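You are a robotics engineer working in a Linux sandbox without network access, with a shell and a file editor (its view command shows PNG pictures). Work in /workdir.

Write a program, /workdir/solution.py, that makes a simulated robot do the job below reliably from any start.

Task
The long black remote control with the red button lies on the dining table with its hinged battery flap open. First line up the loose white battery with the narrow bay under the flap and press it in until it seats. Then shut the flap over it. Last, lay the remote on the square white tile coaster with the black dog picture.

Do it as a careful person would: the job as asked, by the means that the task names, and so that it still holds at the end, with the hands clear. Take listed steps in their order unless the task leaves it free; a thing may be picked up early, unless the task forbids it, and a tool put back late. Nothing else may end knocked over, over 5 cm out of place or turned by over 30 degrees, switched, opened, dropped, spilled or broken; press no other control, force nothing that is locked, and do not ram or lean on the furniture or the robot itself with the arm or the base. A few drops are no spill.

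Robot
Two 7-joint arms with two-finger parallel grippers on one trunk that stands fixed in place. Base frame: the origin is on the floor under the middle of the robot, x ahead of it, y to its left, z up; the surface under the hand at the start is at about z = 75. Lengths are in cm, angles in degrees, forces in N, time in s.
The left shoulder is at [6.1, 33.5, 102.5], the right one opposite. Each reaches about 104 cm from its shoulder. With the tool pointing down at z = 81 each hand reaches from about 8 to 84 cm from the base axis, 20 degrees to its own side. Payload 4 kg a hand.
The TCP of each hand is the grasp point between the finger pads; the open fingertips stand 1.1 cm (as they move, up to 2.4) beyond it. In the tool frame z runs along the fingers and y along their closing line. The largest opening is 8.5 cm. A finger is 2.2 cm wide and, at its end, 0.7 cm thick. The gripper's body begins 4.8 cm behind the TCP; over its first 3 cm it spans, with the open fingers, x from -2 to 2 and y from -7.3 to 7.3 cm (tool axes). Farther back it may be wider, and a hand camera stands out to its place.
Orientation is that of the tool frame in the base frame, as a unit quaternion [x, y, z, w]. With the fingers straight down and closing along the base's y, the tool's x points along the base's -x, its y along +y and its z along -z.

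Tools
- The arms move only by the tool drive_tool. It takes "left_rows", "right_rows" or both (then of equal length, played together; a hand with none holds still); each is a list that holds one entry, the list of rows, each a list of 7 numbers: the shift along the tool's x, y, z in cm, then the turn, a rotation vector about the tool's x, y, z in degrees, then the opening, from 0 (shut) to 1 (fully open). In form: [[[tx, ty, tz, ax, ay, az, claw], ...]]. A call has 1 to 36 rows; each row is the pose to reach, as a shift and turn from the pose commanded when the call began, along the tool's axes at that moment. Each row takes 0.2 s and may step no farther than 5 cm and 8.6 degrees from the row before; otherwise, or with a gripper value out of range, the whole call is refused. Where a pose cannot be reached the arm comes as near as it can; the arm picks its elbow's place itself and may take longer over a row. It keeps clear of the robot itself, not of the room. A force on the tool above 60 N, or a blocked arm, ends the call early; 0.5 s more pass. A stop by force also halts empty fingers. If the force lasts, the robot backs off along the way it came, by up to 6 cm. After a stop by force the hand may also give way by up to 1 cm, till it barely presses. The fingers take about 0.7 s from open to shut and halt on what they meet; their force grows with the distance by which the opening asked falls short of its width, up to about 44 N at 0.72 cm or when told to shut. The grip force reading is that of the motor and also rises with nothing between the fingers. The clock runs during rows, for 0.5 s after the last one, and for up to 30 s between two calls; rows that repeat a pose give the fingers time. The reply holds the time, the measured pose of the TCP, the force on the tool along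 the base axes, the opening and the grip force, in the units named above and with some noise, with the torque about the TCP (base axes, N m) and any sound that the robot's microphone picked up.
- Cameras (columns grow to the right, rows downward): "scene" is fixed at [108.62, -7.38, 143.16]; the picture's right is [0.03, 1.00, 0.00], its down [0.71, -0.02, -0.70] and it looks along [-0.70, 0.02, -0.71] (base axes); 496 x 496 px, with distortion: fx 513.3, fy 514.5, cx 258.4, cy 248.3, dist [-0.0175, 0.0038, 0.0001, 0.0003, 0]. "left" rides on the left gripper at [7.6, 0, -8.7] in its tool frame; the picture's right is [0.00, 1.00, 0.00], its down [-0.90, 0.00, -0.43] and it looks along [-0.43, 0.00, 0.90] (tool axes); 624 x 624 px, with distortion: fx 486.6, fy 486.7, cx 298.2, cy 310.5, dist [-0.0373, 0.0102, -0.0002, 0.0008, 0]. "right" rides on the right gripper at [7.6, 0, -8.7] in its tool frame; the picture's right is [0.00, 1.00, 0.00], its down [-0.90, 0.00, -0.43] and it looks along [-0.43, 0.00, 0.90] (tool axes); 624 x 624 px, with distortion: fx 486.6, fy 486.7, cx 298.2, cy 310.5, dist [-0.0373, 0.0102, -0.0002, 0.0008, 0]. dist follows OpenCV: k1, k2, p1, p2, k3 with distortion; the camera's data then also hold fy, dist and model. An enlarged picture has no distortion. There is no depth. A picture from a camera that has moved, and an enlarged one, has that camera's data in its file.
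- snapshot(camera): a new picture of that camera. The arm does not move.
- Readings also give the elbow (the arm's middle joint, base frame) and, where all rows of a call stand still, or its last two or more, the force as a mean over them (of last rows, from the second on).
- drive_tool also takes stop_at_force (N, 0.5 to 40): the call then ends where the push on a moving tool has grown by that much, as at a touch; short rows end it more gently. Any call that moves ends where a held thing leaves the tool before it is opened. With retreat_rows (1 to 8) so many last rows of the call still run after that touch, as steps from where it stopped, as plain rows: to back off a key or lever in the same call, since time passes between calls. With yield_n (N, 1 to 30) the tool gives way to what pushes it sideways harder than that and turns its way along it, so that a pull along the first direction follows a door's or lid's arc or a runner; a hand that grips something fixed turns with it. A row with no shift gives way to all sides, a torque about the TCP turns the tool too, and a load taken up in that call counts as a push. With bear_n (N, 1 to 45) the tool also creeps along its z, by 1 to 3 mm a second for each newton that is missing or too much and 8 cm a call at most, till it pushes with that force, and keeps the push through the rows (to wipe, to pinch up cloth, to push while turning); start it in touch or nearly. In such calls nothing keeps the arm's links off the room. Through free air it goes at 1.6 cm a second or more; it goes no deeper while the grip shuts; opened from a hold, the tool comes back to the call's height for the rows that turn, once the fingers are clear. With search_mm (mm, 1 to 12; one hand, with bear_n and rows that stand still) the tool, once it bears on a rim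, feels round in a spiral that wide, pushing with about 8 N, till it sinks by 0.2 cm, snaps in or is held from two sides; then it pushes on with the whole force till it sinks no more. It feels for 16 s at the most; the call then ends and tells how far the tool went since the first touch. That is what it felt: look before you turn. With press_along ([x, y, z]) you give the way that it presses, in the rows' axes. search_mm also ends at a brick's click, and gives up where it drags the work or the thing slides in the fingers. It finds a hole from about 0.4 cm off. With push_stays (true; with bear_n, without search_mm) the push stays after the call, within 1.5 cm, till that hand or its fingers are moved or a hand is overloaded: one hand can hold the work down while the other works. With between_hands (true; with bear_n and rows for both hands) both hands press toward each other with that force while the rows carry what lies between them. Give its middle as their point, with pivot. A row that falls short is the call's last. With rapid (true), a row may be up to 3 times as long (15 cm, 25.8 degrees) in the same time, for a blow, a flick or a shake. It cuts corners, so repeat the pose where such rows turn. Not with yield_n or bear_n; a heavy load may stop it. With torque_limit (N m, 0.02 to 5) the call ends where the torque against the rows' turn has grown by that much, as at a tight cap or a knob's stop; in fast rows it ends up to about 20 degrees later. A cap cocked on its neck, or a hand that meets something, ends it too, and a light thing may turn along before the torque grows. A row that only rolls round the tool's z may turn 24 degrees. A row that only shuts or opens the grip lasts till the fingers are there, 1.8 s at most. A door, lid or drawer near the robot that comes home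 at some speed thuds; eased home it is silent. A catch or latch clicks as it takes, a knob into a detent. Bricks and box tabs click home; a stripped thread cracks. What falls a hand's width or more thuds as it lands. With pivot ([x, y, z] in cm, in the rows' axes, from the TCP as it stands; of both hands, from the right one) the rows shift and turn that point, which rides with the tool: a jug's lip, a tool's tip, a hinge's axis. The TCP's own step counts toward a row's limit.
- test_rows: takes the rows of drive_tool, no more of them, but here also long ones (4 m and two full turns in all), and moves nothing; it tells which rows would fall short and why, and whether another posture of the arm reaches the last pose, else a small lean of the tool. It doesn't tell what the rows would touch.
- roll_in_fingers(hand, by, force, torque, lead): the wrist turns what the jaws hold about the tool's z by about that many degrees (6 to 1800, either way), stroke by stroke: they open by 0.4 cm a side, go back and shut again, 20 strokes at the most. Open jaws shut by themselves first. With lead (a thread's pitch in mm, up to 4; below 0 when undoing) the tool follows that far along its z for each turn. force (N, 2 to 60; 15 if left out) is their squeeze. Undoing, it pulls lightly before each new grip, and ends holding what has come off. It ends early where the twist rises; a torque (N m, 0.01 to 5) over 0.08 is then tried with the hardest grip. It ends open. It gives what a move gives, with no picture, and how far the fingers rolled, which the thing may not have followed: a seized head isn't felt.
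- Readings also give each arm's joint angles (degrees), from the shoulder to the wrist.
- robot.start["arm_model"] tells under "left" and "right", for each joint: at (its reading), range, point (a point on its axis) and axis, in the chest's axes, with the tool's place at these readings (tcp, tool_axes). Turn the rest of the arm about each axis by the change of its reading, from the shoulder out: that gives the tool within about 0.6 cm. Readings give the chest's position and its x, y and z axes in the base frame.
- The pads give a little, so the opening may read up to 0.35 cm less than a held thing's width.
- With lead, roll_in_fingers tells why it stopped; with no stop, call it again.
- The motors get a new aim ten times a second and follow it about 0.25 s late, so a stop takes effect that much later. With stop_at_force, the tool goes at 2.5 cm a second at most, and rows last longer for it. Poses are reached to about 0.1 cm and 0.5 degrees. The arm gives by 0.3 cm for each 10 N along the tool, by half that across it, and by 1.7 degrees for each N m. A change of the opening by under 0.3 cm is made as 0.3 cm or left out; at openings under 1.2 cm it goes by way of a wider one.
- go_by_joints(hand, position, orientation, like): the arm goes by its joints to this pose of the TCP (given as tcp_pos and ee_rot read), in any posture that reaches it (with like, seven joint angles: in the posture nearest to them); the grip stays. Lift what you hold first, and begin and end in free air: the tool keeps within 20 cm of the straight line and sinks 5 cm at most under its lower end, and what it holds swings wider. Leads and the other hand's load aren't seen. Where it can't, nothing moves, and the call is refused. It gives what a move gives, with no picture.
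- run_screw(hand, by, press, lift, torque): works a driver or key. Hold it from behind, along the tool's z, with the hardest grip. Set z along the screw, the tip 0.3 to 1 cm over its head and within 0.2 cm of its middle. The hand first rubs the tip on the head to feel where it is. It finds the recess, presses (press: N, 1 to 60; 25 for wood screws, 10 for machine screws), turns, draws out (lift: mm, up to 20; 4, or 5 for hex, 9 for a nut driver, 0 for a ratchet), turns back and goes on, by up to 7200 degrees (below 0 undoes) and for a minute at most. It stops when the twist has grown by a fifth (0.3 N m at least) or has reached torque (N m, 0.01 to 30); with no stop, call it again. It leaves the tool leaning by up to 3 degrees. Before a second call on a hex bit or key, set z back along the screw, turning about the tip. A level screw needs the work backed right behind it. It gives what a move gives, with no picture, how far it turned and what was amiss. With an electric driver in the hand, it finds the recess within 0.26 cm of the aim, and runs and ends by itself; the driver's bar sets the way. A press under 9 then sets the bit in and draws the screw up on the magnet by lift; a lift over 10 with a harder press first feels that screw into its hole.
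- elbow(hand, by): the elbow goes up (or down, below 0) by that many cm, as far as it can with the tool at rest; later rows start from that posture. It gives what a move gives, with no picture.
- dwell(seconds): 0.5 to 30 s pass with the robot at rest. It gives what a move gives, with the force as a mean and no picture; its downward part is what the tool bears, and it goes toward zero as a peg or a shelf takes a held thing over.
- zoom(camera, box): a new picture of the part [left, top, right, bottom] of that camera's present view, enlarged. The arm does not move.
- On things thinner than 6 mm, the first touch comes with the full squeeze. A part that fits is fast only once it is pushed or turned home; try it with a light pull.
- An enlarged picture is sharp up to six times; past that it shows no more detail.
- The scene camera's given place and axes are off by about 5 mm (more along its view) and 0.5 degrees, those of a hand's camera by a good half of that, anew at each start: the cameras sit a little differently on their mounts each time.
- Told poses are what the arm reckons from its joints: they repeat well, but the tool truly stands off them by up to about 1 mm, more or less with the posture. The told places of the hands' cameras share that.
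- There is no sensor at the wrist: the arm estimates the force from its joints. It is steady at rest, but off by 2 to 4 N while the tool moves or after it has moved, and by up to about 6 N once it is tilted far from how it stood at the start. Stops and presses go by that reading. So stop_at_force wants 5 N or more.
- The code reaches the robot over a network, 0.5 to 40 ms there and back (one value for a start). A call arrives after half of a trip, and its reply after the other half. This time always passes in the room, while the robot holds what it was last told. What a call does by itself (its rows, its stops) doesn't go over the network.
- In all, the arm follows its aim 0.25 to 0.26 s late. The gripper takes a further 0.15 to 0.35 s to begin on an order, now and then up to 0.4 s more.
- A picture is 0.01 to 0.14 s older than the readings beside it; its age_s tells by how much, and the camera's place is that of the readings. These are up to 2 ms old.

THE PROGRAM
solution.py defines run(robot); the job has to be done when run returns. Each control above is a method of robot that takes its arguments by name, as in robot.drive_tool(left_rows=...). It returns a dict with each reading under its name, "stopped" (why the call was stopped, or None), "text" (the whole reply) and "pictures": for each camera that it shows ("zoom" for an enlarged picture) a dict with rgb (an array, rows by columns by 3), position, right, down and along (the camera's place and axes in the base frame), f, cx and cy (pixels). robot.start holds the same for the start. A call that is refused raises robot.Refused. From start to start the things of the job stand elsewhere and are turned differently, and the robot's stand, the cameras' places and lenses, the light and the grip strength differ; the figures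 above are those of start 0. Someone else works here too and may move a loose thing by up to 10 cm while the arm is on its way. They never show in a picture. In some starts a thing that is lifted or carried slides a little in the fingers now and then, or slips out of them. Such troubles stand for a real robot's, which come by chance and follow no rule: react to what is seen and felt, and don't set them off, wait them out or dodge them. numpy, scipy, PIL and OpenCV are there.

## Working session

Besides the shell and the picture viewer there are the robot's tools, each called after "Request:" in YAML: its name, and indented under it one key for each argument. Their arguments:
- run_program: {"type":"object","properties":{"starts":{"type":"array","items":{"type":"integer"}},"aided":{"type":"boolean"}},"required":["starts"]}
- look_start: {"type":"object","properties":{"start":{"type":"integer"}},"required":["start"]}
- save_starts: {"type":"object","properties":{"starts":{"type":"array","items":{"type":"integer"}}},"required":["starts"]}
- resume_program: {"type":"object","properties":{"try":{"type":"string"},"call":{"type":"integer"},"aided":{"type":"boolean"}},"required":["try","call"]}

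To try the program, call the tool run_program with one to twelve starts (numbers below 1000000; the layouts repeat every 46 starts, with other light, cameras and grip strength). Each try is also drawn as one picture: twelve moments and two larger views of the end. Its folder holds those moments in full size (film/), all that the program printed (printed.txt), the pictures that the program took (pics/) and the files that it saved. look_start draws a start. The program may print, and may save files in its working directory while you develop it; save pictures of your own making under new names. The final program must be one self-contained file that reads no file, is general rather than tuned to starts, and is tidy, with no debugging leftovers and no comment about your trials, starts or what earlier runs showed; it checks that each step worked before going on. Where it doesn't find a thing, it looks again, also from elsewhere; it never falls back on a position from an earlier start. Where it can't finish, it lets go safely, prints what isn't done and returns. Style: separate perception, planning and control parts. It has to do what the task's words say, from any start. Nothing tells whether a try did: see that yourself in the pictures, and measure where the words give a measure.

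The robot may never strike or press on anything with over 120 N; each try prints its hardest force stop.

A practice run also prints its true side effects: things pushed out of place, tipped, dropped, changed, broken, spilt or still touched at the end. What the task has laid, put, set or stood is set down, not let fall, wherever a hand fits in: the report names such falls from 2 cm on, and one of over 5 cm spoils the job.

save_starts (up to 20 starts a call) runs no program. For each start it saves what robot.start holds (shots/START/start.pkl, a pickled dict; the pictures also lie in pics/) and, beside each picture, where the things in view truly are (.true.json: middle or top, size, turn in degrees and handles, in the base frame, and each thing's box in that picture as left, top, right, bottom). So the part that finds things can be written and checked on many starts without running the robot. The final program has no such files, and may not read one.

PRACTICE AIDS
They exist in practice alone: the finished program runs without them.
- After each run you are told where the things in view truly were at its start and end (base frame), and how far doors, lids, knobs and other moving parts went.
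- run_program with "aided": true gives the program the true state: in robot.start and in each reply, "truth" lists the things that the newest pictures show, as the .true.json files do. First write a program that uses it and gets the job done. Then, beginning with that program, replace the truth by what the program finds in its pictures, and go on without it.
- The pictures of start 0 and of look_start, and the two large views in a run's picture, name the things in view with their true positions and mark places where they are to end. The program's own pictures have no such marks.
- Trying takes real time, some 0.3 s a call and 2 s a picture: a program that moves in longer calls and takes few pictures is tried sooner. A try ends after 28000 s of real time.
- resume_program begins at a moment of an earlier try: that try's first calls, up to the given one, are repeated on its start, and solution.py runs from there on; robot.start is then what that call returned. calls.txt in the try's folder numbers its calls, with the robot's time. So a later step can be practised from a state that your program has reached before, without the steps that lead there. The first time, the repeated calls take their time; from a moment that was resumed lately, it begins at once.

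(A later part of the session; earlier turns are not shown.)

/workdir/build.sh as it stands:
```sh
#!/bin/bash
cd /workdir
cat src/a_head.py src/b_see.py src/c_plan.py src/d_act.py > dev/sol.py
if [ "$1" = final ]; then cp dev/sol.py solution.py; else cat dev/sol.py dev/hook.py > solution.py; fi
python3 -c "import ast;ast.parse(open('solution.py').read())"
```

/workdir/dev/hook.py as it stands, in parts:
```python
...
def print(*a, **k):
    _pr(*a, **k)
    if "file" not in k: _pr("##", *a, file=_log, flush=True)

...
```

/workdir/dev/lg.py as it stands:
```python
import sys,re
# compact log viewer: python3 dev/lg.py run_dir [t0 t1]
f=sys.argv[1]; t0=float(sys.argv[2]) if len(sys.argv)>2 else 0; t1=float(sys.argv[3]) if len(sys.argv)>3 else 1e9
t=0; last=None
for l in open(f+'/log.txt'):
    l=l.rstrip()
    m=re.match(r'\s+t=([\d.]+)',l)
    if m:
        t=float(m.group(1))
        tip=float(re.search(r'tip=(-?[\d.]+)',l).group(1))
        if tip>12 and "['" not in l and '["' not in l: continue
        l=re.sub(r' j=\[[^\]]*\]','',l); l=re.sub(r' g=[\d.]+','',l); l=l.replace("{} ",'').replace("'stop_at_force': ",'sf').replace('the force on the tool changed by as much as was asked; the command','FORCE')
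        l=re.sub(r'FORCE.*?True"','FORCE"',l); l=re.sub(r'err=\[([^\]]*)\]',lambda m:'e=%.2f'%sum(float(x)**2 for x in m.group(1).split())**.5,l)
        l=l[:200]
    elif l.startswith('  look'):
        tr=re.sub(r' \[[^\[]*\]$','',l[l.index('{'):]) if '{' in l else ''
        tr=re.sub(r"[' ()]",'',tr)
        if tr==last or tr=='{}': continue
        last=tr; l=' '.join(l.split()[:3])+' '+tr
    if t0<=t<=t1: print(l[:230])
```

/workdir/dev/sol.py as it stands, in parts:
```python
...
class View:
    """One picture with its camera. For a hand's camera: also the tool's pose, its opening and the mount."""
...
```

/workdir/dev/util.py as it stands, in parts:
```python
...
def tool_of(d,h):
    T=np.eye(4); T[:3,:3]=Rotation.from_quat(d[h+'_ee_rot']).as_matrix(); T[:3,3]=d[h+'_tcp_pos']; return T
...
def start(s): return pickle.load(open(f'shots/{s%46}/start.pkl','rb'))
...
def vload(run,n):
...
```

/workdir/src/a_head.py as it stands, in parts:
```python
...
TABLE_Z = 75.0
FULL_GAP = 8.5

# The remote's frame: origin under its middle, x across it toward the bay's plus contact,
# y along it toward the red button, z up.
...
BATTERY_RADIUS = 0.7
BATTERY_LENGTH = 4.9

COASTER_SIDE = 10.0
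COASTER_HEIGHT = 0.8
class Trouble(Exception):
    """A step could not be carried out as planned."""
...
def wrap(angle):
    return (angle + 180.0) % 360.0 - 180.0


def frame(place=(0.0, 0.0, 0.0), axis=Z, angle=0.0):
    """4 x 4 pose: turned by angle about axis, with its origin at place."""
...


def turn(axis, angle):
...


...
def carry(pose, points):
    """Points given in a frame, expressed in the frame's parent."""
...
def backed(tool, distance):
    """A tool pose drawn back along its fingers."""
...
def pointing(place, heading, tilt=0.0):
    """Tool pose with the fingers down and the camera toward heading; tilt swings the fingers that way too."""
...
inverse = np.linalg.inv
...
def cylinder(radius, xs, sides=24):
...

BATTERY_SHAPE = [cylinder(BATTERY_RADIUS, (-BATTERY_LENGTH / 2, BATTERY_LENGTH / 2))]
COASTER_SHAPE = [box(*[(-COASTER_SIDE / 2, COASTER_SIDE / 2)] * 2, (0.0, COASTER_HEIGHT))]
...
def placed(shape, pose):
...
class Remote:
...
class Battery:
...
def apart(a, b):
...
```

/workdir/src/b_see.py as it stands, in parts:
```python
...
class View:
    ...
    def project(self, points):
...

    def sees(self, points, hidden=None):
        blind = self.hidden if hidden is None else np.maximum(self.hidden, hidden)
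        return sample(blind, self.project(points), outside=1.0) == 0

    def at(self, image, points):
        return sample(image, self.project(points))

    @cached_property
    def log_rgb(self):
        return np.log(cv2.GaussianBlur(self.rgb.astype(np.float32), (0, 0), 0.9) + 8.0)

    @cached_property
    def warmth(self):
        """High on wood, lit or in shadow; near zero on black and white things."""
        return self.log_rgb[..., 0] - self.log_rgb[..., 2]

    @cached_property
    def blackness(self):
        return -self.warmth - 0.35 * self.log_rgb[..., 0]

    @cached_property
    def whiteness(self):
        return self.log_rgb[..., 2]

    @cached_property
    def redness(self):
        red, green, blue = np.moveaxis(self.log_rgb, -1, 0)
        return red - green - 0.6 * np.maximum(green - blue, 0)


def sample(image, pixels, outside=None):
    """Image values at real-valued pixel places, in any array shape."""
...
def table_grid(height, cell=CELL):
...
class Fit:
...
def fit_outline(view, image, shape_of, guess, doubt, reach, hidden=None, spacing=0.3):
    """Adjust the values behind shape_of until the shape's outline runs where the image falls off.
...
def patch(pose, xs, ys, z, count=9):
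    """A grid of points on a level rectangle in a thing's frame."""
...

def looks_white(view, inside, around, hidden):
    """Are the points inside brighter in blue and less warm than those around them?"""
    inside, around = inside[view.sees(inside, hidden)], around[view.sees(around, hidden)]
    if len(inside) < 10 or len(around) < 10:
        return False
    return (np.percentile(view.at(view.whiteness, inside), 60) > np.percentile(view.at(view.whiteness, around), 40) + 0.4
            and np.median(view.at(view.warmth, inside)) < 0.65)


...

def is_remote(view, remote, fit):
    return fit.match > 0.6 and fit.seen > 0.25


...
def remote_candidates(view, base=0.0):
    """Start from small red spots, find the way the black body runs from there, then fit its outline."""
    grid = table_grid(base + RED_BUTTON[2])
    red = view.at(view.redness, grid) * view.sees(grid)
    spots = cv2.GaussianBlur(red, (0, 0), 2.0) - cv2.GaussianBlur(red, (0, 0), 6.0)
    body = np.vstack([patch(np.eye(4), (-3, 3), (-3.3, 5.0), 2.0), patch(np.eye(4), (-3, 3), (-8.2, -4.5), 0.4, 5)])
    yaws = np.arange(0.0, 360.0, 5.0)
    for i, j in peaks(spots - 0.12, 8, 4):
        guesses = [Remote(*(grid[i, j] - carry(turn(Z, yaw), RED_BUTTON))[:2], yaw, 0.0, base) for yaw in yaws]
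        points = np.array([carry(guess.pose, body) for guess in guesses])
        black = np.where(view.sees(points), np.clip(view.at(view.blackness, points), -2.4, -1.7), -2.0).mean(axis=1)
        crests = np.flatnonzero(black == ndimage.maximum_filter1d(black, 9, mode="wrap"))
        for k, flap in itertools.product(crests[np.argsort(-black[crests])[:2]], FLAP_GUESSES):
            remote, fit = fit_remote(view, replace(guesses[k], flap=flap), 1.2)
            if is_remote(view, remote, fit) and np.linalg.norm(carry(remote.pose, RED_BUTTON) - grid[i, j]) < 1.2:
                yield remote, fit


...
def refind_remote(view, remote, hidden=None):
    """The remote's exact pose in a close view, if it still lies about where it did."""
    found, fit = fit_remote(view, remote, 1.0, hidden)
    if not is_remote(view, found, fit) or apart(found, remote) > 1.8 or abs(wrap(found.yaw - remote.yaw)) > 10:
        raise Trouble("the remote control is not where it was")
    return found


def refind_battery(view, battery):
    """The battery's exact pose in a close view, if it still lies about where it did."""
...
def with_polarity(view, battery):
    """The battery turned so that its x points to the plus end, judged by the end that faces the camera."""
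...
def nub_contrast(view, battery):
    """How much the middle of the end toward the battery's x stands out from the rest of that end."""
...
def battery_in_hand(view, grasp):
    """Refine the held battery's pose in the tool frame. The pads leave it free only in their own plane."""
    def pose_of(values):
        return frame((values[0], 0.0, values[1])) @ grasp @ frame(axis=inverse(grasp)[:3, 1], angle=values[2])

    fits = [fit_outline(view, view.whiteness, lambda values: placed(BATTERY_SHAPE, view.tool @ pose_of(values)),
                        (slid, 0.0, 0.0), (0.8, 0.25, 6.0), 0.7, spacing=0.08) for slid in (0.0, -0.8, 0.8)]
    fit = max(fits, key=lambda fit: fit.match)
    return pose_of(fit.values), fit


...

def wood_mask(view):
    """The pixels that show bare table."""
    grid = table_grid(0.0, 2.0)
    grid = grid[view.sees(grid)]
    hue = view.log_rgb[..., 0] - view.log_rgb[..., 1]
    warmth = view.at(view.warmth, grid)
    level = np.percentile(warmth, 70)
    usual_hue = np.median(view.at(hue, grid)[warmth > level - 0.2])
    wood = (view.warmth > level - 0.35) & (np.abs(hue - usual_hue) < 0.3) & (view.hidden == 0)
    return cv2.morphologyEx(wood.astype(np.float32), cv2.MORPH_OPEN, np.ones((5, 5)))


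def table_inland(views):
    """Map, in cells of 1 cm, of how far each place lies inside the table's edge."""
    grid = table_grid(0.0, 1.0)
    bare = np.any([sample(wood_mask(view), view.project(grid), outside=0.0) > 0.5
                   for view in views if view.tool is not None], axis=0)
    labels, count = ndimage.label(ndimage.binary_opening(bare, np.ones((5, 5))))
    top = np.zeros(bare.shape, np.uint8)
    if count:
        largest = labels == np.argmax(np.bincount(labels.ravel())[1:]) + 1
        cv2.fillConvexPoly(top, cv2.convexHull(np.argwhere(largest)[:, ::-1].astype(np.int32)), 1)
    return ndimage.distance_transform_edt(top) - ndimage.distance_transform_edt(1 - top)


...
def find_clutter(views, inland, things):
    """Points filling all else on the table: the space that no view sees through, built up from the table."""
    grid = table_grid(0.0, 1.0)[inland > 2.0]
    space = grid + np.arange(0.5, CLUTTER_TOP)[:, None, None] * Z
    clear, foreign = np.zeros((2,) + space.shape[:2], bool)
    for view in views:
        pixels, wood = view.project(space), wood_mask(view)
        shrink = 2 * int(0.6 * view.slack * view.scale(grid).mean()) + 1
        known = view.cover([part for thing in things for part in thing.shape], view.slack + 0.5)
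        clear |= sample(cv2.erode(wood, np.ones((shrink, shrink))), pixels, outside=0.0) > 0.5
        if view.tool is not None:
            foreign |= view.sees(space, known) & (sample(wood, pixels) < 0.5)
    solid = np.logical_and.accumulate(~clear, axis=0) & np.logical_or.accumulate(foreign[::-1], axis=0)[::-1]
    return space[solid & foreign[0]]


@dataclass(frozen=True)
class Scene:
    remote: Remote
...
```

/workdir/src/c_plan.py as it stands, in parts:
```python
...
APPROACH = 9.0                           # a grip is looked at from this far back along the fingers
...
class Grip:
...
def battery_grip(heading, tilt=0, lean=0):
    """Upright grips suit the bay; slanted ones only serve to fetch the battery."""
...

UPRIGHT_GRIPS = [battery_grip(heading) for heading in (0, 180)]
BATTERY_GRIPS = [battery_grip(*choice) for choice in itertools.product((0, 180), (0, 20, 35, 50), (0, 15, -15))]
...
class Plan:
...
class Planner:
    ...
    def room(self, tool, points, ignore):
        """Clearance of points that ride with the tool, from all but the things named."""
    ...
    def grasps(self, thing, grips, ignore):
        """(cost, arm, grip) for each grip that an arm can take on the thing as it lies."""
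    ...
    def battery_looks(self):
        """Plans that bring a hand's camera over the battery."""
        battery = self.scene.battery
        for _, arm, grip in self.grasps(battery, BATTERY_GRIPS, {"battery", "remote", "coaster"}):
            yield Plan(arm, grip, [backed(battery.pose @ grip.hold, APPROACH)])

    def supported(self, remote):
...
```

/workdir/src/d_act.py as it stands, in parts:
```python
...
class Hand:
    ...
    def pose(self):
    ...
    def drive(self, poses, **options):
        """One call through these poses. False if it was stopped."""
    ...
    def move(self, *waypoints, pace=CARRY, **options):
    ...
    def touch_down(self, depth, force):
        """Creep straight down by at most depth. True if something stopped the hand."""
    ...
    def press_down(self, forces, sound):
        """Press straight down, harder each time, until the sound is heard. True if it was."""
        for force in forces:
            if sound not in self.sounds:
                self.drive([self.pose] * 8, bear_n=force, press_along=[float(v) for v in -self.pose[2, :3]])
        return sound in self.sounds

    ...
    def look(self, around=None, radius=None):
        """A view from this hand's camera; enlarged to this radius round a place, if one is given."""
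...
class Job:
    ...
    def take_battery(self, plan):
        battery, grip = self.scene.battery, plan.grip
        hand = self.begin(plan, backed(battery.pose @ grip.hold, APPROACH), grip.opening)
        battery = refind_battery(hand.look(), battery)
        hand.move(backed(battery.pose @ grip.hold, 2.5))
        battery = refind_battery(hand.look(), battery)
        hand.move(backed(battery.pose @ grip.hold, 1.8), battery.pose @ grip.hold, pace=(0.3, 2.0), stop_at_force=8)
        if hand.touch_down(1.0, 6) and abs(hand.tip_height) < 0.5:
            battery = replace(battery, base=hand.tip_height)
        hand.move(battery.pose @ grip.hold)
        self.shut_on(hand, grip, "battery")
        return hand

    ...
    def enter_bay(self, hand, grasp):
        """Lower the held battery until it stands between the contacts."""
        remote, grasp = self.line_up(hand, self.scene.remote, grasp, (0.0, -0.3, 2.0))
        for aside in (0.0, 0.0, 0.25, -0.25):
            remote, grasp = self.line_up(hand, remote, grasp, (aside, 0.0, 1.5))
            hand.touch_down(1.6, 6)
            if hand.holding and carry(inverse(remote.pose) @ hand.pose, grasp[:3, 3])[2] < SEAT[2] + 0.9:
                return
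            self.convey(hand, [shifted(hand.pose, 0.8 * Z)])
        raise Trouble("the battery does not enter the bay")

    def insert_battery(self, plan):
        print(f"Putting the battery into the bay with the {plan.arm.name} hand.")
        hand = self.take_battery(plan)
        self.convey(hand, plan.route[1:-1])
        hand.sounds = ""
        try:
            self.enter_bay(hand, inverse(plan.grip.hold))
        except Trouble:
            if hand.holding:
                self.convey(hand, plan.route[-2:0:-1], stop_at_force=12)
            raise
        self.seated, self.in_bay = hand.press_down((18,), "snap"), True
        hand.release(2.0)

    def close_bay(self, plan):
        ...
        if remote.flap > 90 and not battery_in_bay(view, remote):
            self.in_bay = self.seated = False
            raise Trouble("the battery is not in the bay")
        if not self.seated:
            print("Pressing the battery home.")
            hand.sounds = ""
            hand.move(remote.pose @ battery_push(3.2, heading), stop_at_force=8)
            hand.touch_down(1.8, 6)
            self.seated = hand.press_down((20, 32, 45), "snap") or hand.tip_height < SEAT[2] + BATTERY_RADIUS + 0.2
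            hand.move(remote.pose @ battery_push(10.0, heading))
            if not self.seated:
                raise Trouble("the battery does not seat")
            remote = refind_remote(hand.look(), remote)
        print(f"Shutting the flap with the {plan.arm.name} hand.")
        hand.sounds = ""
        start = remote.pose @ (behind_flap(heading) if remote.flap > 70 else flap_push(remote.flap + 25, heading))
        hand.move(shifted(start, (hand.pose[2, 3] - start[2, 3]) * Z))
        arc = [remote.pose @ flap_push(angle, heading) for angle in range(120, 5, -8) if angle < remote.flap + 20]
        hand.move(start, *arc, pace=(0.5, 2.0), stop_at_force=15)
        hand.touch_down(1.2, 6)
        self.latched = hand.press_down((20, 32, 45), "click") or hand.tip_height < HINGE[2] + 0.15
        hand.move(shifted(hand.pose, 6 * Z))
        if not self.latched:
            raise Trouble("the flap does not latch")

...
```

View /workdir/pics/a.png

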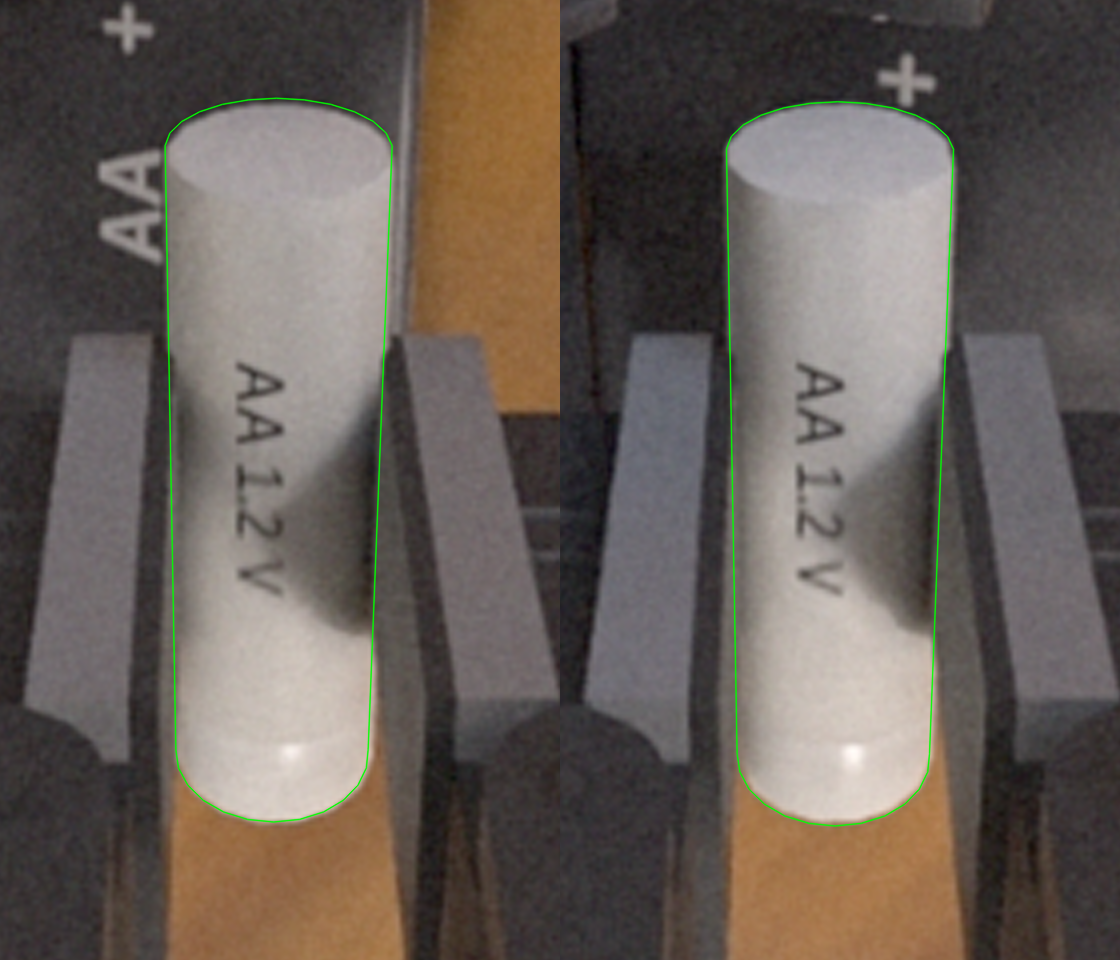

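```bash
cd /workdir && python3 - <<'E'
def sub(p,*pairs):
    s=open(p).read()
    for a,b in pairs:
        assert s.count(a)==1,(p,a,s.count(a))
        s=s.replace(a,b)
    open(p,'w').write(s)
sub('src/a_head.py',
("BATTERY_SHAPE = [cylinder(BATTERY_RADIUS, (-BATTERY_LENGTH / 2, BATTERY_LENGTH / 2))]",
 "BATTERY_SHAPE = [cylinder(BATTERY_RADIUS + 0.01, (-BATTERY_LENGTH / 2, BATTERY_LENGTH / 2 - NUB_LENGTH))]"),
("BATTERY_LENGTH = 4.9\n","BATTERY_LENGTH = 4.9\nNUB_LENGTH = 0.08\n"),
("FULL_GAP = 8.5\n","FULL_GAP = 8.5\nCAMERA = np.array([7.6, 0.0, -8.7])      # a hand's camera in the tool frame\n"))
sub('src/b_see.py',
('''def is_remote(view, remote, fit):
    return fit.match > 0.6 and fit.seen > 0.25
''','''def is_remote(view, remote, fit, hidden=None):
    inside = carry(remote.pose, REMOTE_FACE)
    inside = inside[view.sees(inside, hidden)]
    return fit.match > 0.45 and fit.seen > 0.25 and np.sum(view.at(view.wood, inside)) <= 0.1 * len(inside)
'''),
('''    body = np.vstack([patch(np.eye(4), (-3, 3), (-3.3, 5.0), 2.0), patch(np.eye(4), (-3, 3), (-8.2, -4.5), 0.4, 5)])
''',''),
("carry(guess.pose, body) for guess in guesses","carry(guess.pose, REMOTE_FACE) for guess in guesses"),
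('''def looks_white(''','''REMOTE_FACE = np.vstack([patch(np.eye(4), (-3, 3), (-3.3, 5.0), 2.0), patch(np.eye(4), (-3, 3), (-8.2, -4.5), 0.4, 5)])


def looks_white('''),
("if not is_remote(view, found, fit) or apart","if not is_remote(view, found, fit, hidden) or apart"),
('''    @cached_property
    def redness(self):''','''    @cached_property
    def wood(self):
        """Mask of the pixels that show bare table."""
        grid = table_grid(0.0, 1.0)
        grid = grid[self.sees(grid)]
        if not len(grid):
            return np.zeros_like(self.hidden)
        hue = self.log_rgb[..., 0] - self.log_rgb[..., 1]
        warmth = self.at(self.warmth, grid)
        level = max(np.percentile(warmth, 70), 0.7)
        usual_hue = np.median(self.at(hue, grid)[warmth >= min(level - 0.2, warmth.max())])
        wood = (self.warmth > level - 0.35) & (np.abs(hue - usual_hue) < 0.3) & (self.hidden == 0)
        return cv2.morphologyEx(wood.astype(np.float32), cv2.MORPH_OPEN, np.ones((5, 5)))

    @cached_property
    def redness(self):'''),
('''def wood_mask(view):
    """The pixels that show bare table."""
    grid = table_grid(0.0, 2.0)
    grid = grid[view.sees(grid)]
    hue = view.log_rgb[..., 0] - view.log_rgb[..., 1]
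    warmth = view.at(view.warmth, grid)
    level = np.percentile(warmth, 70)
    usual_hue = np.median(view.at(hue, grid)[warmth > level - 0.2])
    wood = (view.warmth > level - 0.35) & (np.abs(hue - usual_hue) < 0.3) & (view.hidden == 0)
    return cv2.morphologyEx(wood.astype(np.float32), cv2.MORPH_OPEN, np.ones((5, 5)))


''',''),
("sample(wood_mask(view), view","sample(view.wood, view"),
("view.project(space), wood_mask(view)","view.project(space), view.wood"),
('''    fits = [fit_outline(view, view.whiteness, lambda values: placed(BATTERY_SHAPE, view.tool @ pose_of(values)),
                        (slid, 0.0, 0.0), (0.8, 0.25, 6.0), 0.7, spacing=0.08) for slid in (0.0, -0.8, 0.8)]
    fit = max(fits, key=lambda fit: fit.match)
    return pose_of(fit.values), fit
''','''    def shape_of(values):
        return placed(BATTERY_SHAPE, view.tool @ pose_of(values))

    blue = np.exp(view.whiteness)
    image = 2.5 * blue / np.median(view.at(blue, np.vstack(shape_of(np.zeros(3))) * 0.8 + 0.2 * carry(view.tool, grasp[:3, 3])))
    fit = fit_outline(view, image, shape_of, np.zeros(3), (0.8, 0.005, 0.1), 0.5, spacing=0.08)
    if fit.match < 0.85:
        fits = [fit_outline(view, image, shape_of, (slid, 0.0, 0.0), (0.8, 0.25, 6.0), 0.7, spacing=0.08)
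                for slid in (0.0, -0.8, 0.8)]
        fit = max(fits + [fit], key=lambda fit: fit.match)
    return pose_of(fit.values), fit
'''))
sub('src/c_plan.py',
('''        """Plans that bring a hand's camera over the battery."""
        battery = self.scene.battery
        for _, arm, grip in self.grasps(battery, BATTERY_GRIPS, {"battery", "remote", "coaster"}):
            yield Plan(arm, grip, [backed(battery.pose @ grip.hold, APPROACH)])
''','''        """Plans that bring a hand's camera to where it sees an end of the battery."""
        battery = self.scene.battery
        for _, arm, grip in self.grasps(battery, END_LOOKS, {"battery"}):
            tool = battery.pose @ grip.hold
            sight = np.linspace(carry(tool, CAMERA), battery.pose[:3, 3], 60)[:-7]
            if self.room(np.eye(4), sight, {"battery", "coaster"}) > 0.5:
                yield Plan(arm, grip, [tool])
'''),
('''UPRIGHT_GRIPS =''','''def end_look(end, heading, tilt):
    """The open hand in the battery's frame, with its camera looking down at one end."""
    hold = turn(Z, end) @ pointing((14.5, 0.0, 21.0), heading, tilt) @ frame(-CAMERA)
    return Grip(("look", end, heading, tilt), hold, FULL_GAP, 0.0, 0.0, 0.002 * abs(tilt))


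END_LOOKS = [end_look(end, *way) for end in (0, 180) for way in ((0, 0), (0, -15), (180, 50), (180, 65))]
UPRIGHT_GRIPS ='''))
sub('src/d_act.py',
('''            if sound not in self.sounds:
                self.drive([self.pose] * 8, bear_n=force, press_along=[float(v) for v in -self.pose[2, :3]])
''','''            if sound not in self.sounds:
                self.touch_down(1.0 + 0.03 * force, force)
'''),
('''        battery = refind_battery(hand.look(), battery)
        view = hand.look(battery.pose[:3, 3], 4.0)
''','''        view = hand.look(battery.pose[:3, 3], 5.0)
'''),
('''        hand.move(backed(battery.pose @ grip.hold, 2.5))
        battery = refind_battery(hand.look(), battery)
''','''        hand.move(backed(battery.pose @ grip.hold, 2.5))
        view = hand.look()
        battery = refind_battery(view, battery)
        if grip in UPRIGHT_GRIPS and abs(wrap(with_polarity(view, battery).yaw - battery.yaw)) > 90:
            self.oriented = None
            raise Trouble("the battery lies the other way round")
'''),
('hand.press_down((18,), "snap")','hand.press_down((16,), "snap")'),
('hand.press_down((20, 32, 45), "snap")','hand.press_down((18, 30, 40), "snap")'),
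('hand.press_down((20, 32, 45), "click")','hand.press_down((18, 30, 40), "click")'),
("for aside in (0.0, 0.0, 0.25, -0.25):","for aside in (0.0, 0.25, -0.25, 0.5, -0.5):"))
sub('src/c_plan.py',("@dataclass(frozen=True)\nclass Grip:","@dataclass(frozen=True, eq=False)\nclass Grip:"))
E
./build.sh && cat > dev/t1.py <<'E'
from util import *
g0=inverse(battery_grip(0).hold)
for n in (44,45,46,47):
    v=vload('014_start9',n); g,fit=battery_in_hand(v,g0); print(n,fit)
for n,b in ((12,Battery(68.03,19.92,0)),(19,Battery(68.08,20.14,0)),(43,Battery(67.52,18.02,-3.8))):
    v=vload('014_start9',n); print(n,nub_contrast(v,refind_battery(v,b)))
for n,r in [(29,Remote(59.11,-3.44,146.48,117.2)),(36,Remote(59.05,-3.43,146.18,117)),(74,Remote(63.27,-3.84,211.04,0)),(45,Remote(63.12,-3.04,210.6,117)),(60,Remote(62.86,-2.79,209.94,0))]:
    v=vload('014_start9',n); print(n,refind_remote(v,r), np.percentile(v.at(v.warmth,table_grid(0,1.)[v.sees(table_grid(0,1.))]),70))
    ok=0;N=0
    for dx in np.arange(-10,10.1,2.5):
      for dy in np.arange(-10,10.1,2.5):
        if np.hypot(dx,dy)<2 or np.hypot(dx,dy)>10: continue
        N+=1
        try:
            f=refind_remote(v,replace(r,x=r.x+dx,y=r.y+dy))
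            if apart(f,r)>0.5: ok+=1; print('  false',dx,dy,f)
        except Trouble: pass
    print(ok,N)
E
python3 dev/t1.py
```

```text
44 Fit(values=array([ 0.02063044, -0.00040108, -0.01376836]), match=0.9267918081119533, seen=0.4755244755244755)
45 Fit(values=array([ 0.05017715, -0.00010812, -0.00224543]), match=0.9809005974855749, seen=0.46153846153846156)
46 Fit(values=array([ 0.0220623 , -0.0009596 , -0.02195642]), match=0.9811908913411266, seen=0.46853146853146854)
47 Fit(values=array([ 0.00789202, -0.00134708, -0.03802032]), match=0.981335195909495, seen=0.4825174825174825)
12 0.08709129691123962
19 0.03576809912919998
43 0.04545684531331062
29 Remote(x=59.129097535951935, y=-3.386786975875591, yaw=146.37093493260096, flap=113.8011966902501, base=0.0) 0.88098466
0 48
36 Remote(x=59.08635932218062, y=-3.4509394180864064, yaw=146.26696623259645, flap=116.5646630984266, base=0.0) 0.8734988
0 48
74 Remote(x=63.26303350828959, y=-3.7264174948361224, yaw=211.32784805260926, flap=0.0, base=0.0) 0.83905065
0 48
45 Remote(x=63.11501876658832, y=-3.043394867565398, yaw=210.60667210415244, flap=116.89062563511014, base=0.0) 0.90335536
0 48
60 Remote(x=62.84769249290123, y=-2.8114847674196257, yaw=210.0243425213586, flap=0.0, base=0.0) 0.82631683
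0 48
```

```bash
cd /workdir && cat > dev/t1.py <<'E'
from util import *
L=[]
for s in range(46):
    d=start(s); row=[]
    for c in ('left','right','scene'):
        v=View(d['pictures'][c],None if c=='scene' else tool_of(d,c),8.5)
        g=table_grid(0,1.); g=g[(g[...,0]>56)&(g[...,0]<95)&(abs(g[...,1])<40)]; g=g[v.sees(g)]
        row.append(np.percentile(v.at(v.warmth,g),70) if len(g) else np.nan)
    L.append(row)
L=np.array(L); print(np.nanpercentile(L,[0,5,25,50,75,95,100],axis=0).round(2))
E
python3 dev/t1.py
```

```text
[[0.95 0.89 0.84]
 [1.03 0.99 0.91]
 [1.07 1.06 1.03]
 [1.12 1.1  1.08]
 [1.16 1.15 1.11]
 [1.21 1.21 1.19]
 [1.24 1.25 1.26]]
```

Request:
run_program:
  starts: [0,2,26]
  aided: true

```text
start 0: the program ran to its end; ended at 363 s after 183 calls; force stops 0; side effects: none; picture: runs/015_start0/film.png
truly, at the start (base frame, cm): remote control middle [63.8, -4.0, 76.0], turned 32.0 degrees; remote control battery flap middle [65.3, -6.5, 80.2], turned to 118.0 degrees (shut 0.0, open 125.0); tile coaster middle [58.0, -29.5, 75.4], turned -166.0 degrees; remote control channel down button middle [61.9, -4.2, 77.2], slid to -0.0 (shut 0.0, open 0.2); remote control channel up button middle [64.9, -2.3, 77.2], slid to -0.0 (shut 0.0, open 0.2); remote control power button middle [60.5, 1.3, 77.2], slid to -0.0 (shut 0.0, open 0.2); candle lid middle [90.0, -25.0, 85.2], turned -180.0 degrees; jar candle middle [90.0, -25.0, 80.0], turned -180.0 degrees; battery middle [68.1, 15.0, 75.7], turned -180.0 degrees
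truly, at the end (base frame, cm): remote control middle [57.9, -29.4, 76.8], turned 170.0 degrees; remote control battery flap middle [59.2, -22.4, 77.6], turned to -0.0 degrees (shut 0.0, open 125.0); tile coaster middle [58.0, -29.5, 75.4], turned -166.0 degrees; remote control power button middle [56.8, -35.5, 78.0], slid to -0.0 (shut 0.0, open 0.2); remote control channel up button middle [56.0, -29.9, 78.0], slid to -0.0 (shut 0.0, open 0.2); remote control channel down button middle [59.5, -30.5, 78.0], slid to -0.0 (shut 0.0, open 0.2); battery middle [59.1, -23.1, 76.9], turned 170.0 degrees; candle lid middle [90.0, -25.0, 85.2], turned -180.0 degrees; battery tester middle [83.0, 53.0, 76.6], turned -90.0 degrees
truly, parts that move: remote control battery flap turns from 0 (shut) to 125 (open) degrees: 118 at the start, -0 to 118.1 on the way, -0 at the end; remote control channel down button slides from 0 (shut) to 2 (open) mm: -0 at the start, -0 to -0 on the way, -0 at the end; remote control channel up button slides from 0 (shut) to 2 (open) mm: -0 at the start, -0 to -0 on the way, -0 at the end; remote control power button slides from 0 (shut) to 2 (open) mm: -0 at the start, -0 to -0 on the way, -0 at the end; battery tester test button slides from 0 (shut) to 2 (open) mm: -0 at the start, -0 to -0 on the way, -0 at the end; back charger bay slides from 0 (shut) to 0 (open) mm: -0 at the start, -0 to -0 on the way, -0 at the end; front charger bay slides from 0 (shut) to 0 (open) mm: -0 at the start, -0 to -0 on the way, -0 at the end; lighter switch slides from 0 (shut) to 10 (open) mm: 0 at the start, 0 to 0 on the way, 0 at the end
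Moving the remote control with the right hand.
Moving the remote control with the right hand.
Putting the battery into the bay with the left hand.
Shutting the flap with the right hand.
Laying the remote control on the coaster with the right hand.
Done: the battery is seated, the flap is shut and the remote control lies on the coaster.

start 2: the program ran to its end; ended at 316 s after 150 calls; force stops 0; side effects: none; picture: runs/015_start2/film.png
truly, at the start (base frame, cm): remote control middle [85.6, 8.0, 76.0], turned -72.0 degrees; remote control battery flap middle [82.8, 7.1, 80.2], turned to 118.0 degrees (shut 0.0, open 125.0); tile coaster middle [57.8, 3.2, 75.4], turned 127.0 degrees; battery middle [68.1, 25.0, 75.7], turned 180.0 degrees
truly, at the end (base frame, cm): remote control middle [57.8, 3.4, 76.8], turned -129.0 degrees; remote control battery flap middle [52.3, 7.9, 77.6], turned to -0.0 degrees (shut 0.0, open 125.0); tile coaster middle [57.8, 3.2, 75.4], turned 127.0 degrees; battery middle [52.9, 7.5, 76.9], turned -130.0 degrees; remote control channel down button middle [59.6, 4.2, 78.0], slid to -0.0 (shut 0.0, open 0.2); front charger bay middle [88.8, 26.7, 78.6], slid to -0.0 (shut 0.0, open 0.0); remote control channel up button middle [57.3, 1.5, 78.0], slid to -0.0 (shut 0.0, open 0.2)
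truly, parts that move: remote control battery flap turns from 0 (shut) to 125 (open) degrees: 118 at the start, -0 to 119 on the way, -0 at the end; front charger bay slides from 0 (shut) to 0 (open) mm: -0 at the start, -0 to -0 on the way, -0 at the end; remote control channel down button slides from 0 (shut) to 2 (open) mm: -0 at the start, -0 to -0 on the way, -0 at the end; back charger bay slides from 0 (shut) to 0 (open) mm: -0 at the start, -0 to -0 on the way, -0 at the end; remote control channel up button slides from 0 (shut) to 2 (open) mm: -0 at the start, -0 to -0 on the way, -0 at the end; remote control power button slides from 0 (shut) to 2 (open) mm: -0 at the start, -0 to -0 on the way, -0 at the end; lighter switch slides from 0 (shut) to 10 (open) mm: 0 at the start, 0 to 0 on the way, 0 at the end
Moving the remote control with the right hand.
Putting the battery into the bay with the left hand.
Shutting the flap with the right hand.
Laying the remote control on the coaster with the right hand.
Trouble: the coaster is not in sight.
Done: the battery is seated, the flap is shut and the remote control lies on the coaster.

start 26: the program ran to its end; ended at 69 s after 32 calls; force stops 0; side effects: none; picture: runs/015_start26/film.png
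truly, at the start (base frame, cm): remote control middle [89.7, -2.3, 76.0], turned -8.0 degrees; remote control battery flap middle [89.3, -5.1, 80.2], turned to 118.0 degrees (shut 0.0, open 125.0); tile coaster middle [59.4, -31.5, 75.4], turned -88.0 degrees; battery middle [68.1, 20.0, 75.7], turned 180.0 degrees; back charger bay middle [88.8, 17.5, 78.6], slid to -0.0 (shut 0.0, open 0.0); front charger bay middle [88.8, 21.7, 78.6], slid to -0.0 (shut 0.0, open 0.0); battery charger middle [88.0, 19.2, 76.5], turned -180.0 degrees; candle lid middle [90.0, -20.0, 85.2], turned 180.0 degrees
truly, at the end (base frame, cm): remote control middle [89.7, -2.3, 76.0], turned -8.0 degrees; remote control battery flap middle [89.3, -5.1, 80.2], turned to 118.0 degrees (shut 0.0, open 125.0); tile coaster middle [59.4, -31.5, 75.4], turned -88.0 degrees; battery middle [68.1, 20.0, 75.7], turned 180.0 degrees; candle lid middle [90.0, -20.0, 85.2], turned 180.0 degrees; battery tester middle [83.0, 58.0, 76.6], turned -90.0 degrees
truly, parts that move: remote control battery flap turns from 0 (shut) to 125 (open) degrees: 118 at the start, 118 to 118 on the way, 118 at the end; back charger bay slides from 0 (shut) to 0 (open) mm: -0 at the start, -0 to -0 on the way, -0 at the end; front charger bay slides from 0 (shut) to 0 (open) mm: -0 at the start, -0 to -0 on the way, -0 at the end; remote control channel down button slides from 0 (shut) to 2 (open) mm: -0 at the start, -0 to -0 on the way, -0 at the end; remote control channel up button slides from 0 (shut) to 2 (open) mm: -0 at the start, -0 to -0 on the way, -0 at the end; remote control power button slides from 0 (shut) to 2 (open) mm: -0 at the start, -0 to -0 on the way, -0 at the end
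Trouble: no hand gets over the battery.
Trouble: no hand gets over the battery.
Not done: seat the battery; shut the flap; lay the remote control on the coaster
```

```bash
cd /workdir; python3 dev/lg.py runs/015_start26; python3 dev/lg.py runs/015_start0 | grep -v '^  t=.*sf8}' | cut -c1-190
```

```text
look 3 left {ontrol:[89.7,-2.3,76.0],-8.0,0,yflap:118.0,oaster:[59.4,-31.5,75.4],-88.0,0,attery:[68.1,20.0,75.7],180.0,0}
    read_scene R[89.82, -2.44, 351.75, 116.86, 0.0] B[68.25, 19.89, 0.2, 0.0] C[59.67, -31.37, 2.69] views [3, 4, 5, 6, 7]
## Trouble: no hand gets over the battery.
    read_scene R[89.82, -2.43, 351.74, 116.96, 0.0] B[68.13, 19.84, -0.2, 0.0] C[59.64, -31.4, 2.42] views [8, 9, 10, 11, 12, 13, 14, 15, 16]
## Trouble: no hand gets over the battery.
## Not done: seat the battery; shut the flap; lay the remote control on the coaster
cpu 14
look 3 right {ontrol:[63.8,-4.0,76.0],32.0,0,yflap:118.0,oaster:[58.0,-29.5,75.4],-166.0,0,attery:[68.1,15.0,75.7],-180.0,0}
    read_scene R[63.93, -3.96, 31.74, 116.2, 0.0] B[68.2, 15.07, 0.17, 0.0] C[57.89, -29.29, 14.52] views [3, 4, 6, 7, 8]
PLAN right ('look', 180, 0, -15) None [[63.3, 15.1, 90.3]]
    refind_battery 10 B[68.11, 15.01, -0.06, 0.0] m0.97 s1.00
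    nub_contrast 1.539
   refused plan right
   refused plan right
   refused plan right
   refused plan right
   refused plan right
   refused plan right
   refused plan right
   refused plan right
   refused plan right
   refused plan right
   refused plan right
   refused plan right
   refused plan left
   refused plan left
   refused plan left
   refused plan left
   refused plan left
   refused plan left
   refused plan left
   refused plan left
   refused plan left
   refused plan left
   refused plan left
   refused plan left
   refused plan left
   refused plan left
   refused plan right
## Moving the remote control with the right hand.
PLAN right ('body', 3.0, 90, 0) R[63.0, -7.0, 15.0, 116.2, 0.0] [[62.3, -1.4, 76.9], [62.3, -1.4, 79.4], [62.3, -2.8, 79.4], [62.2, -4.1, 79.4], [62.2, -4.1, 76.9]]
  t=55.3 r n=15 p=[62.3, -1.41, 85.74] e=0.19 0.2 F=[-1.2, -0.7, 0.2] gap=8.5 tip=9.63
    refind_remote 11 R[63.85, -4.11, 31.87, 117.3, 0.0] m0.95 s1.00
  t=57.3 r n=7 p=[62.28, -1.53, 80.99] e=0.08 0.1 F=[-1.5, -0.1, -1.2] gap=8.5 tip=4.88
    refind_remote 12 R[63.89, -4.16, 32.01, 114.16, 0.0] m0.71 s0.73
  t=62.3 r n=2 p=[62.24, -1.64, 76.97] e=0.05 0.0 F=[0.3, 0.0, 0.7] gap=7.22 tip=0.40
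  t=65.0 r n=11 p=[62.25, -4.07, 79.37] e=0.07 0.1 F=[-0.4, 0.6, -1.0] gap=7.22 tip=2.80
  t=69.8 r n=24 {sf9} p=[62.27, -4.11, 76.98] e=0.87 0.1 F=[-1.2, 0.2, -0.5] gap=7.22 tip=0.40 ["stopped in row 22 (right hand): FORCEed pose now lies on the row's line, as far along as the 
  t=71.1 r n=2 p=[62.16, -4.09, 76.96] e=0.11 0.1 F=[-0.6, 0.4, -1.4] gap=8.5 tip=0.85
  t=73.2 r n=8 p=[62.25, -4.08, 80.0] e=0.10 0.1 F=[-0.1, 0.5, -0.2] gap=8.5 tip=3.90
  t=75.3 r n=8 p=[62.24, -4.11, 85.94] e=0.06 0.1 F=[-1.0, 0.2, -0.8] gap=8.5 tip=9.83
look 13 right {ontrol:[62.9,-6.9,76.0],15.0,0,yflap:118.0,oaster:[58.0,-29.5,75.4],-166.0,0,attery:[68.1,15.0,75.7],-180.0,0}
    read_scene R[62.79, -6.69, 14.96, 116.63, 0.0] B[68.21, 15.07, 0.17, 0.0] C[57.89, -29.26, 14.51] views [13, 14, 15, 16, 17]
## Moving the remote control with the right hand.
PLAN right ('body', 3.0, 90, 0) R[63.0, -7.0, 195.0, 116.63, 0.0] [[62.0, -3.8, 76.9], [62.0, -3.8, 79.4], [68.7, -5.2, 79.4], [63.8, -9.9, 79.4], [63.8, -9.9, 76.9]]
  t=117.5 r n=21 p=[62.06, -3.8, 85.94] e=0.05 0.5 F=[-0.5, -0.1, 0.0] gap=8.5 tip=9.84
    refind_remote 18 R[62.86, -7.02, 14.9, 117.26, 0.0] m0.88 s1.00
  t=119.5 r n=7 p=[62.08, -4.1, 80.9] e=0.03 0.1 F=[-0.7, -0.2, 1.0] gap=8.5 tip=4.79
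    refind_remote 19 R[62.89, -7.03, 15.25, 112.72, 0.0] m0.51 s0.69
  t=124.6 r n=2 p=[62.13, -4.14, 77.02] e=0.04 0.0 F=[-0.8, 0.7, 1.8] gap=7.22 tip=0.45
  t=130.0 r n=24 p=[67.5, -5.0, 79.34] e=0.10 0.2 F=[-2.0, 1.6, -1.5] gap=7.22 tip=2.77
  t=135.3 r n=24 p=[64.81, -8.79, 79.49] e=0.11 0.3 F=[0.0, 1.1, -1.2] gap=7.22 tip=2.91
  t=137.2 r n=7 p=[63.77, -9.92, 79.38] e=0.05 0.2 F=[-0.2, 0.6, -1.5] gap=7.22 tip=2.81
  t=142.1 r n=24 {sf9} p=[63.8, -9.88, 77.01] e=0.89 0.0 F=[-0.8, 0.9, 0.4] gap=7.22 tip=0.44 ["stopped in row 22 (right hand): FORCEed pose now lies on the row's line, as far along as the t
  t=143.4 r n=2 p=[63.73, -9.99, 77.03] e=0.13 0.1 F=[0.2, 0.5, -0.2] gap=8.5 tip=0.93
  t=145.5 r n=8 p=[63.7, -9.93, 80.01] e=0.07 0.0 F=[-0.5, -0.3, -0.9] gap=8.5 tip=3.91
  t=147.4 r n=7 p=[63.74, -9.93, 85.98] e=0.05 0.0 F=[-0.4, 0.7, -1.3] gap=8.5 tip=9.88
look 20 right {ontrol:[63.0,-7.2,76.0],-166.0,0,yflap:118.1,oaster:[58.0,-29.5,75.4],-166.0,0,attery:[68.1,15.0,75.7],-180.0,0}
    read_scene R[62.83, -7.0, 194.69, 116.1, 0.0] B[68.22, 15.08, 0.24, 0.0] C[57.86, -29.24, 14.48] views [20, 21, 22, 23, 24]
## Putting the battery into the bay with the left hand.
PLAN left ('battery', 180, 0, 0) None [[68.1, 15.0, 77.8], [68.1, 15.0, 80.8], [64.3, 8.3, 80.9], [60.6, 1.7, 80.9], [60.6, 1.7, 80.9], [61.1, -0.5, 78.1]]
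  t=185.4 l n=5 p=[68.12, 15.04, 86.83] e=0.03 0.3 F=[1.8, 0.6, 0.6] gap=2.81 tip=9.48
    refind_battery 25 B[68.01, 15.01, 179.91, 0.0] m0.97 s1.00
  t=187.5 l n=8 p=[67.96, 15.02, 80.33] e=0.05 0.5 F=[0.1, 1.2, 0.4] gap=2.81 tip=2.98
    refind_battery 26 B[67.97, 15.01, 179.97, 0.0] m0.97 s1.00
    nub_contrast 0.116
  t=192.1 l n=9 {sf6} p=[68.04, 14.97, 77.37] e=0.60 0.0 F=[-0.5, 0.8, 1.8] gap=2.85 tip=0.03 ["stopped in row 7 (left hand): FORCEed pose now lies on the row's line, as far along as the too
  t=193.2 l n=3 p=[67.94, 15.02, 77.83] e=0.04 0.3 F=[0.9, 1.7, -0.5] gap=2.81 tip=0.48
  t=194.7 l n=2 p=[67.92, 15.02, 77.83] e=0.02 0.6 F=[0.2, 0.8, -0.8] gap=1.4 tip=0.40
  t=199.2 l n=20 p=[60.66, 1.65, 80.9] e=0.12 0.8 F=[1.1, 1.2, -1.9] gap=1.4 tip=3.21
look 27 left {ontrol:[63.0,-7.2,76.0],-166.0,0,yflap:118.1,oaster:[58.0,-29.5,75.4],-166.0,0,attery:[60.9,1.2,78.9],-165.0,15}
    battery_in_hand [0.1  0.   2.12] pitch 0.0 m0.98 s0.49
    refind_remote 27 R[62.94, -7.2, 194.45, 119.19, 0.0] m0.70 s0.37
look 28 left {ontrol:[63.0,-7.2,76.0],-166.0,0,yflap:118.1,oaster:[58.0,-29.5,75.4],-166.0,0,attery:[61.4,-1.0,78.1],-166.0,15}
    battery_in_hand [0.12 0.   2.12] pitch 0.1 m0.98 s0.49
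    refind_remote 28 R[62.94, -7.23, 194.47, 127.22, 0.0] m0.80 s0.44
  t=204.8 l n=13 {sf6} p=[61.21, -0.65, 78.75] e=0.71 0.0 F=[-0.1, 0.6, 0.7] gap=1.4 tip=1.05 ["stopped in row 10 (left hand): FORCEed pose now lies on the row's line, as far along as the to
  t=207.8 l n=12 {sf16} p=[61.3, -0.73, 78.16] e=0.90 0.6 F=[-1.1, 1.2, 10.7] gap=1.4 tip=0.46 ['heard: snap']
  t=209.5 l n=2 p=[61.28, -0.71, 78.15] e=0.03 0.0 F=[0.8, -0.1, 0.1] gap=1.95 tip=0.39
  t=211.6 l n=8 p=[60.97, 0.06, 80.17] e=0.88 0.7 F=[-2.2, 0.5, -1.8] gap=1.95 tip=2.43
  t=213.7 l n=8 p=[60.61, 1.6, 85.97] e=0.04 0.1 F=[0.0, 0.7, -1.4] gap=1.95 tip=8.23
look 29 left {ontrol:[62.9,-7.1,76.0],-165.0,0,yflap:118.1,oaster:[58.0,-29.5,75.4],-166.0,0,attery:[61.3,-1.0,76.1],-165.0,16}
look 30 left {ontrol:[62.9,-7.1,76.0],-165.0,0,yflap:118.1,oaster:[58.0,-29.5,75.4],-166.0,0}
look 31 right {ontrol:[62.9,-7.1,76.0],-165.0,0,yflap:118.1,oaster:[58.0,-29.5,75.4],-166.0,0,attery:[61.3,-1.0,76.1],-165.0,16}
look 32 right {ontrol:[62.9,-7.1,76.0],-165.0,0,yflap:118.1,oaster:[58.0,-29.5,75.4],-166.0,0}
    read_scene R[62.73, -6.89, 195.09, 116.15, 0.0] None C[57.89, -29.27, 14.47] views [29, 30, 31, 32, 33]
PLAN right ('press', -90) -90 [[63.2, -8.8, 88.2], [63.2, -8.8, 83.2], [61.4, -2.1, 83.4], [60.9, -0.1, 79.7], [61.1, -0.7, 79.2], [61.1, -0.7, 87.4]]
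  t=252.1 r n=21 p=[61.12, -0.75, 87.4] e=0.08 0.3 F=[-0.9, 0.6, 0.3] gap=0.0 tip=9.98
look 34 right {ontrol:[62.9,-7.1,76.0],-165.0,0,yflap:118.1,oaster:[58.0,-29.5,75.4],-166.0,0,attery:[61.3,-1.0,76.1],-165.0,16}
    refind_remote 34 R[62.83, -7.12, 195.07, 117.28, 0.0] m0.92 s0.59
    battery_in_bay 34 B[61.16, -0.85, 194.99, 0.82] m0.97 s1.00
## Shutting the flap with the right hand.
  t=254.7 r n=10 p=[63.36, -9.04, 87.42] e=0.02 0.3 F=[-0.6, -0.8, -0.3] gap=0.0 tip=10.00
  t=260.0 r n=24 {sf15} p=[62.14, -4.53, 83.89] e=0.03 0.4 F=[-0.9, -0.8, -0.2] gap=0.0 tip=6.47
  t=265.1 r n=23 {sf15} p=[60.98, -0.31, 80.33] e=0.06 0.2 F=[-0.5, -1.0, 0.7] gap=0.0 tip=2.91
  t=267.6 r n=11 {sf6} p=[61.06, -0.3, 79.88] e=0.75 0.3 F=[-1.0, -0.5, 1.4] gap=0.0 tip=2.45 ["stopped in row 10 (right hand): FORCEed pose now lies on the row's line, as far along as the t
  t=270.7 r n=13 {sf18} p=[61.12, -0.2, 79.59] e=1.26 0.5 F=[-3.3, -3.0, 17.6] gap=0.0 tip=2.16 ['heard: click']
  t=272.6 r n=7 p=[61.08, -0.25, 84.25] e=1.34 0.4 F=[-0.3, -0.3, -0.9] gap=0.0 tip=6.82
look 35 right {ontrol:[62.9,-7.0,76.0],-165.0,0,yflap:-0.0,oaster:[58.0,-29.5,75.4],-166.0,0,attery:[61.4,-0.9,76.1],-165.0,15}
look 36 right {ontrol:[62.9,-7.0,76.0],-165.0,0,yflap:-0.0,oaster:[58.0,-29.5,75.4],-166.0,0}
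look 37 left {ontrol:[62.9,-7.0,76.0],-165.0,0,yflap:-0.0,oaster:[58.0,-29.5,75.4],-166.0,0,attery:[61.4,-0.9,76.1],-165.0,15}
look 38 left {ontrol:[62.9,-7.0,76.0],-165.0,0,yflap:-0.0,oaster:[58.0,-29.5,75.4],-166.0,0}
    read_scene R[62.78, -6.81, 194.72, 0.0, 0.0] None C[57.89, -29.24, 14.53] views [35, 36, 37, 38, 39]
## Laying the remote control on the coaster with the right hand.
PLAN right ('body', 1.0, -90, 0) R[57.89, -29.24, 170.0, 0.0, 0.8] [[63.0, -7.8, 76.9], [63.0, -7.8, 80.2], [60.4, -19.0, 80.2], [57.7, -30.2, 80.2], [57.7, -30.2, 77.7]]
  t=312.7 r n=21 p=[63.02, -7.87, 85.92] e=0.09 0.2 F=[-0.6, -0.1, -1.3] gap=8.5 tip=9.80
look 40 right {ontrol:[62.9,-7.0,76.0],-165.0,0,yflap:-0.0,oaster:[58.0,-29.5,75.4],-166.0,0,attery:[61.4,-0.9,76.1],-165.0,15}
    refind_remote 40 R[62.85, -7.06, 194.72, -4.03, 0.0] m0.94 s0.92
  t=314.6 r n=7 p=[63.12, -8.02, 80.94] e=0.02 0.3 F=[-0.6, 0.4, -0.7] gap=8.5 tip=4.83
    refind_remote 41 R[62.85, -6.92, 194.85, -3.64, 0.0] m0.67 s0.76
  t=319.8 r n=2 p=[63.18, -7.86, 76.92] e=0.04 0.1 F=[-1.2, 0.1, -0.1] gap=7.22 tip=0.35
  t=325.1 r n=24 p=[58.04, -29.13, 80.22] e=0.07 0.6 F=[-1.0, 1.0, -2.3] gap=7.22 tip=3.65
  t=326.2 r n=3 p=[57.73, -30.25, 80.17] e=0.06 0.4 F=[-0.4, 0.2, -1.7] gap=7.22 tip=3.60
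  t=330.9 r n=24 {sf9} p=[57.8, -30.19, 77.71] e=0.85 0.1 F=[1.1, 0.2, -0.2] gap=7.22 tip=1.14 ["stopped in row 21 (right hand): FORCEed pose now lies on the row's line, as far along as the 
  t=332.2 r n=2 p=[57.79, -30.19, 77.72] e=0.01 0.0 F=[0.5, 0.3, -0.4] gap=8.5 tip=1.61
  t=334.6 r n=9 p=[57.69, -30.21, 80.72] e=0.10 0.0 F=[-0.4, 0.8, -1.1] gap=8.5 tip=4.61
  t=336.7 r n=8 p=[57.7, -30.27, 86.73] e=0.03 0.0 F=[-0.8, -0.1, -1.2] gap=8.5 tip=10.62
look 42 right {ontrol:[57.9,-29.4,76.8],170.0,0,yflap:-0.0,oaster:[58.0,-29.5,75.4],-166.0,0,attery:[59.1,-23.1,76.9],170.0,15}
    read_scene R[57.76, -29.12, 169.73, 0.72, 0.8] None C[57.86, -29.25, 14.74] views [42, 43, 44, 45, 46]
## Done: the battery is seated, the flap is shut and the remote control lies on the coaster.
cpu 32
```

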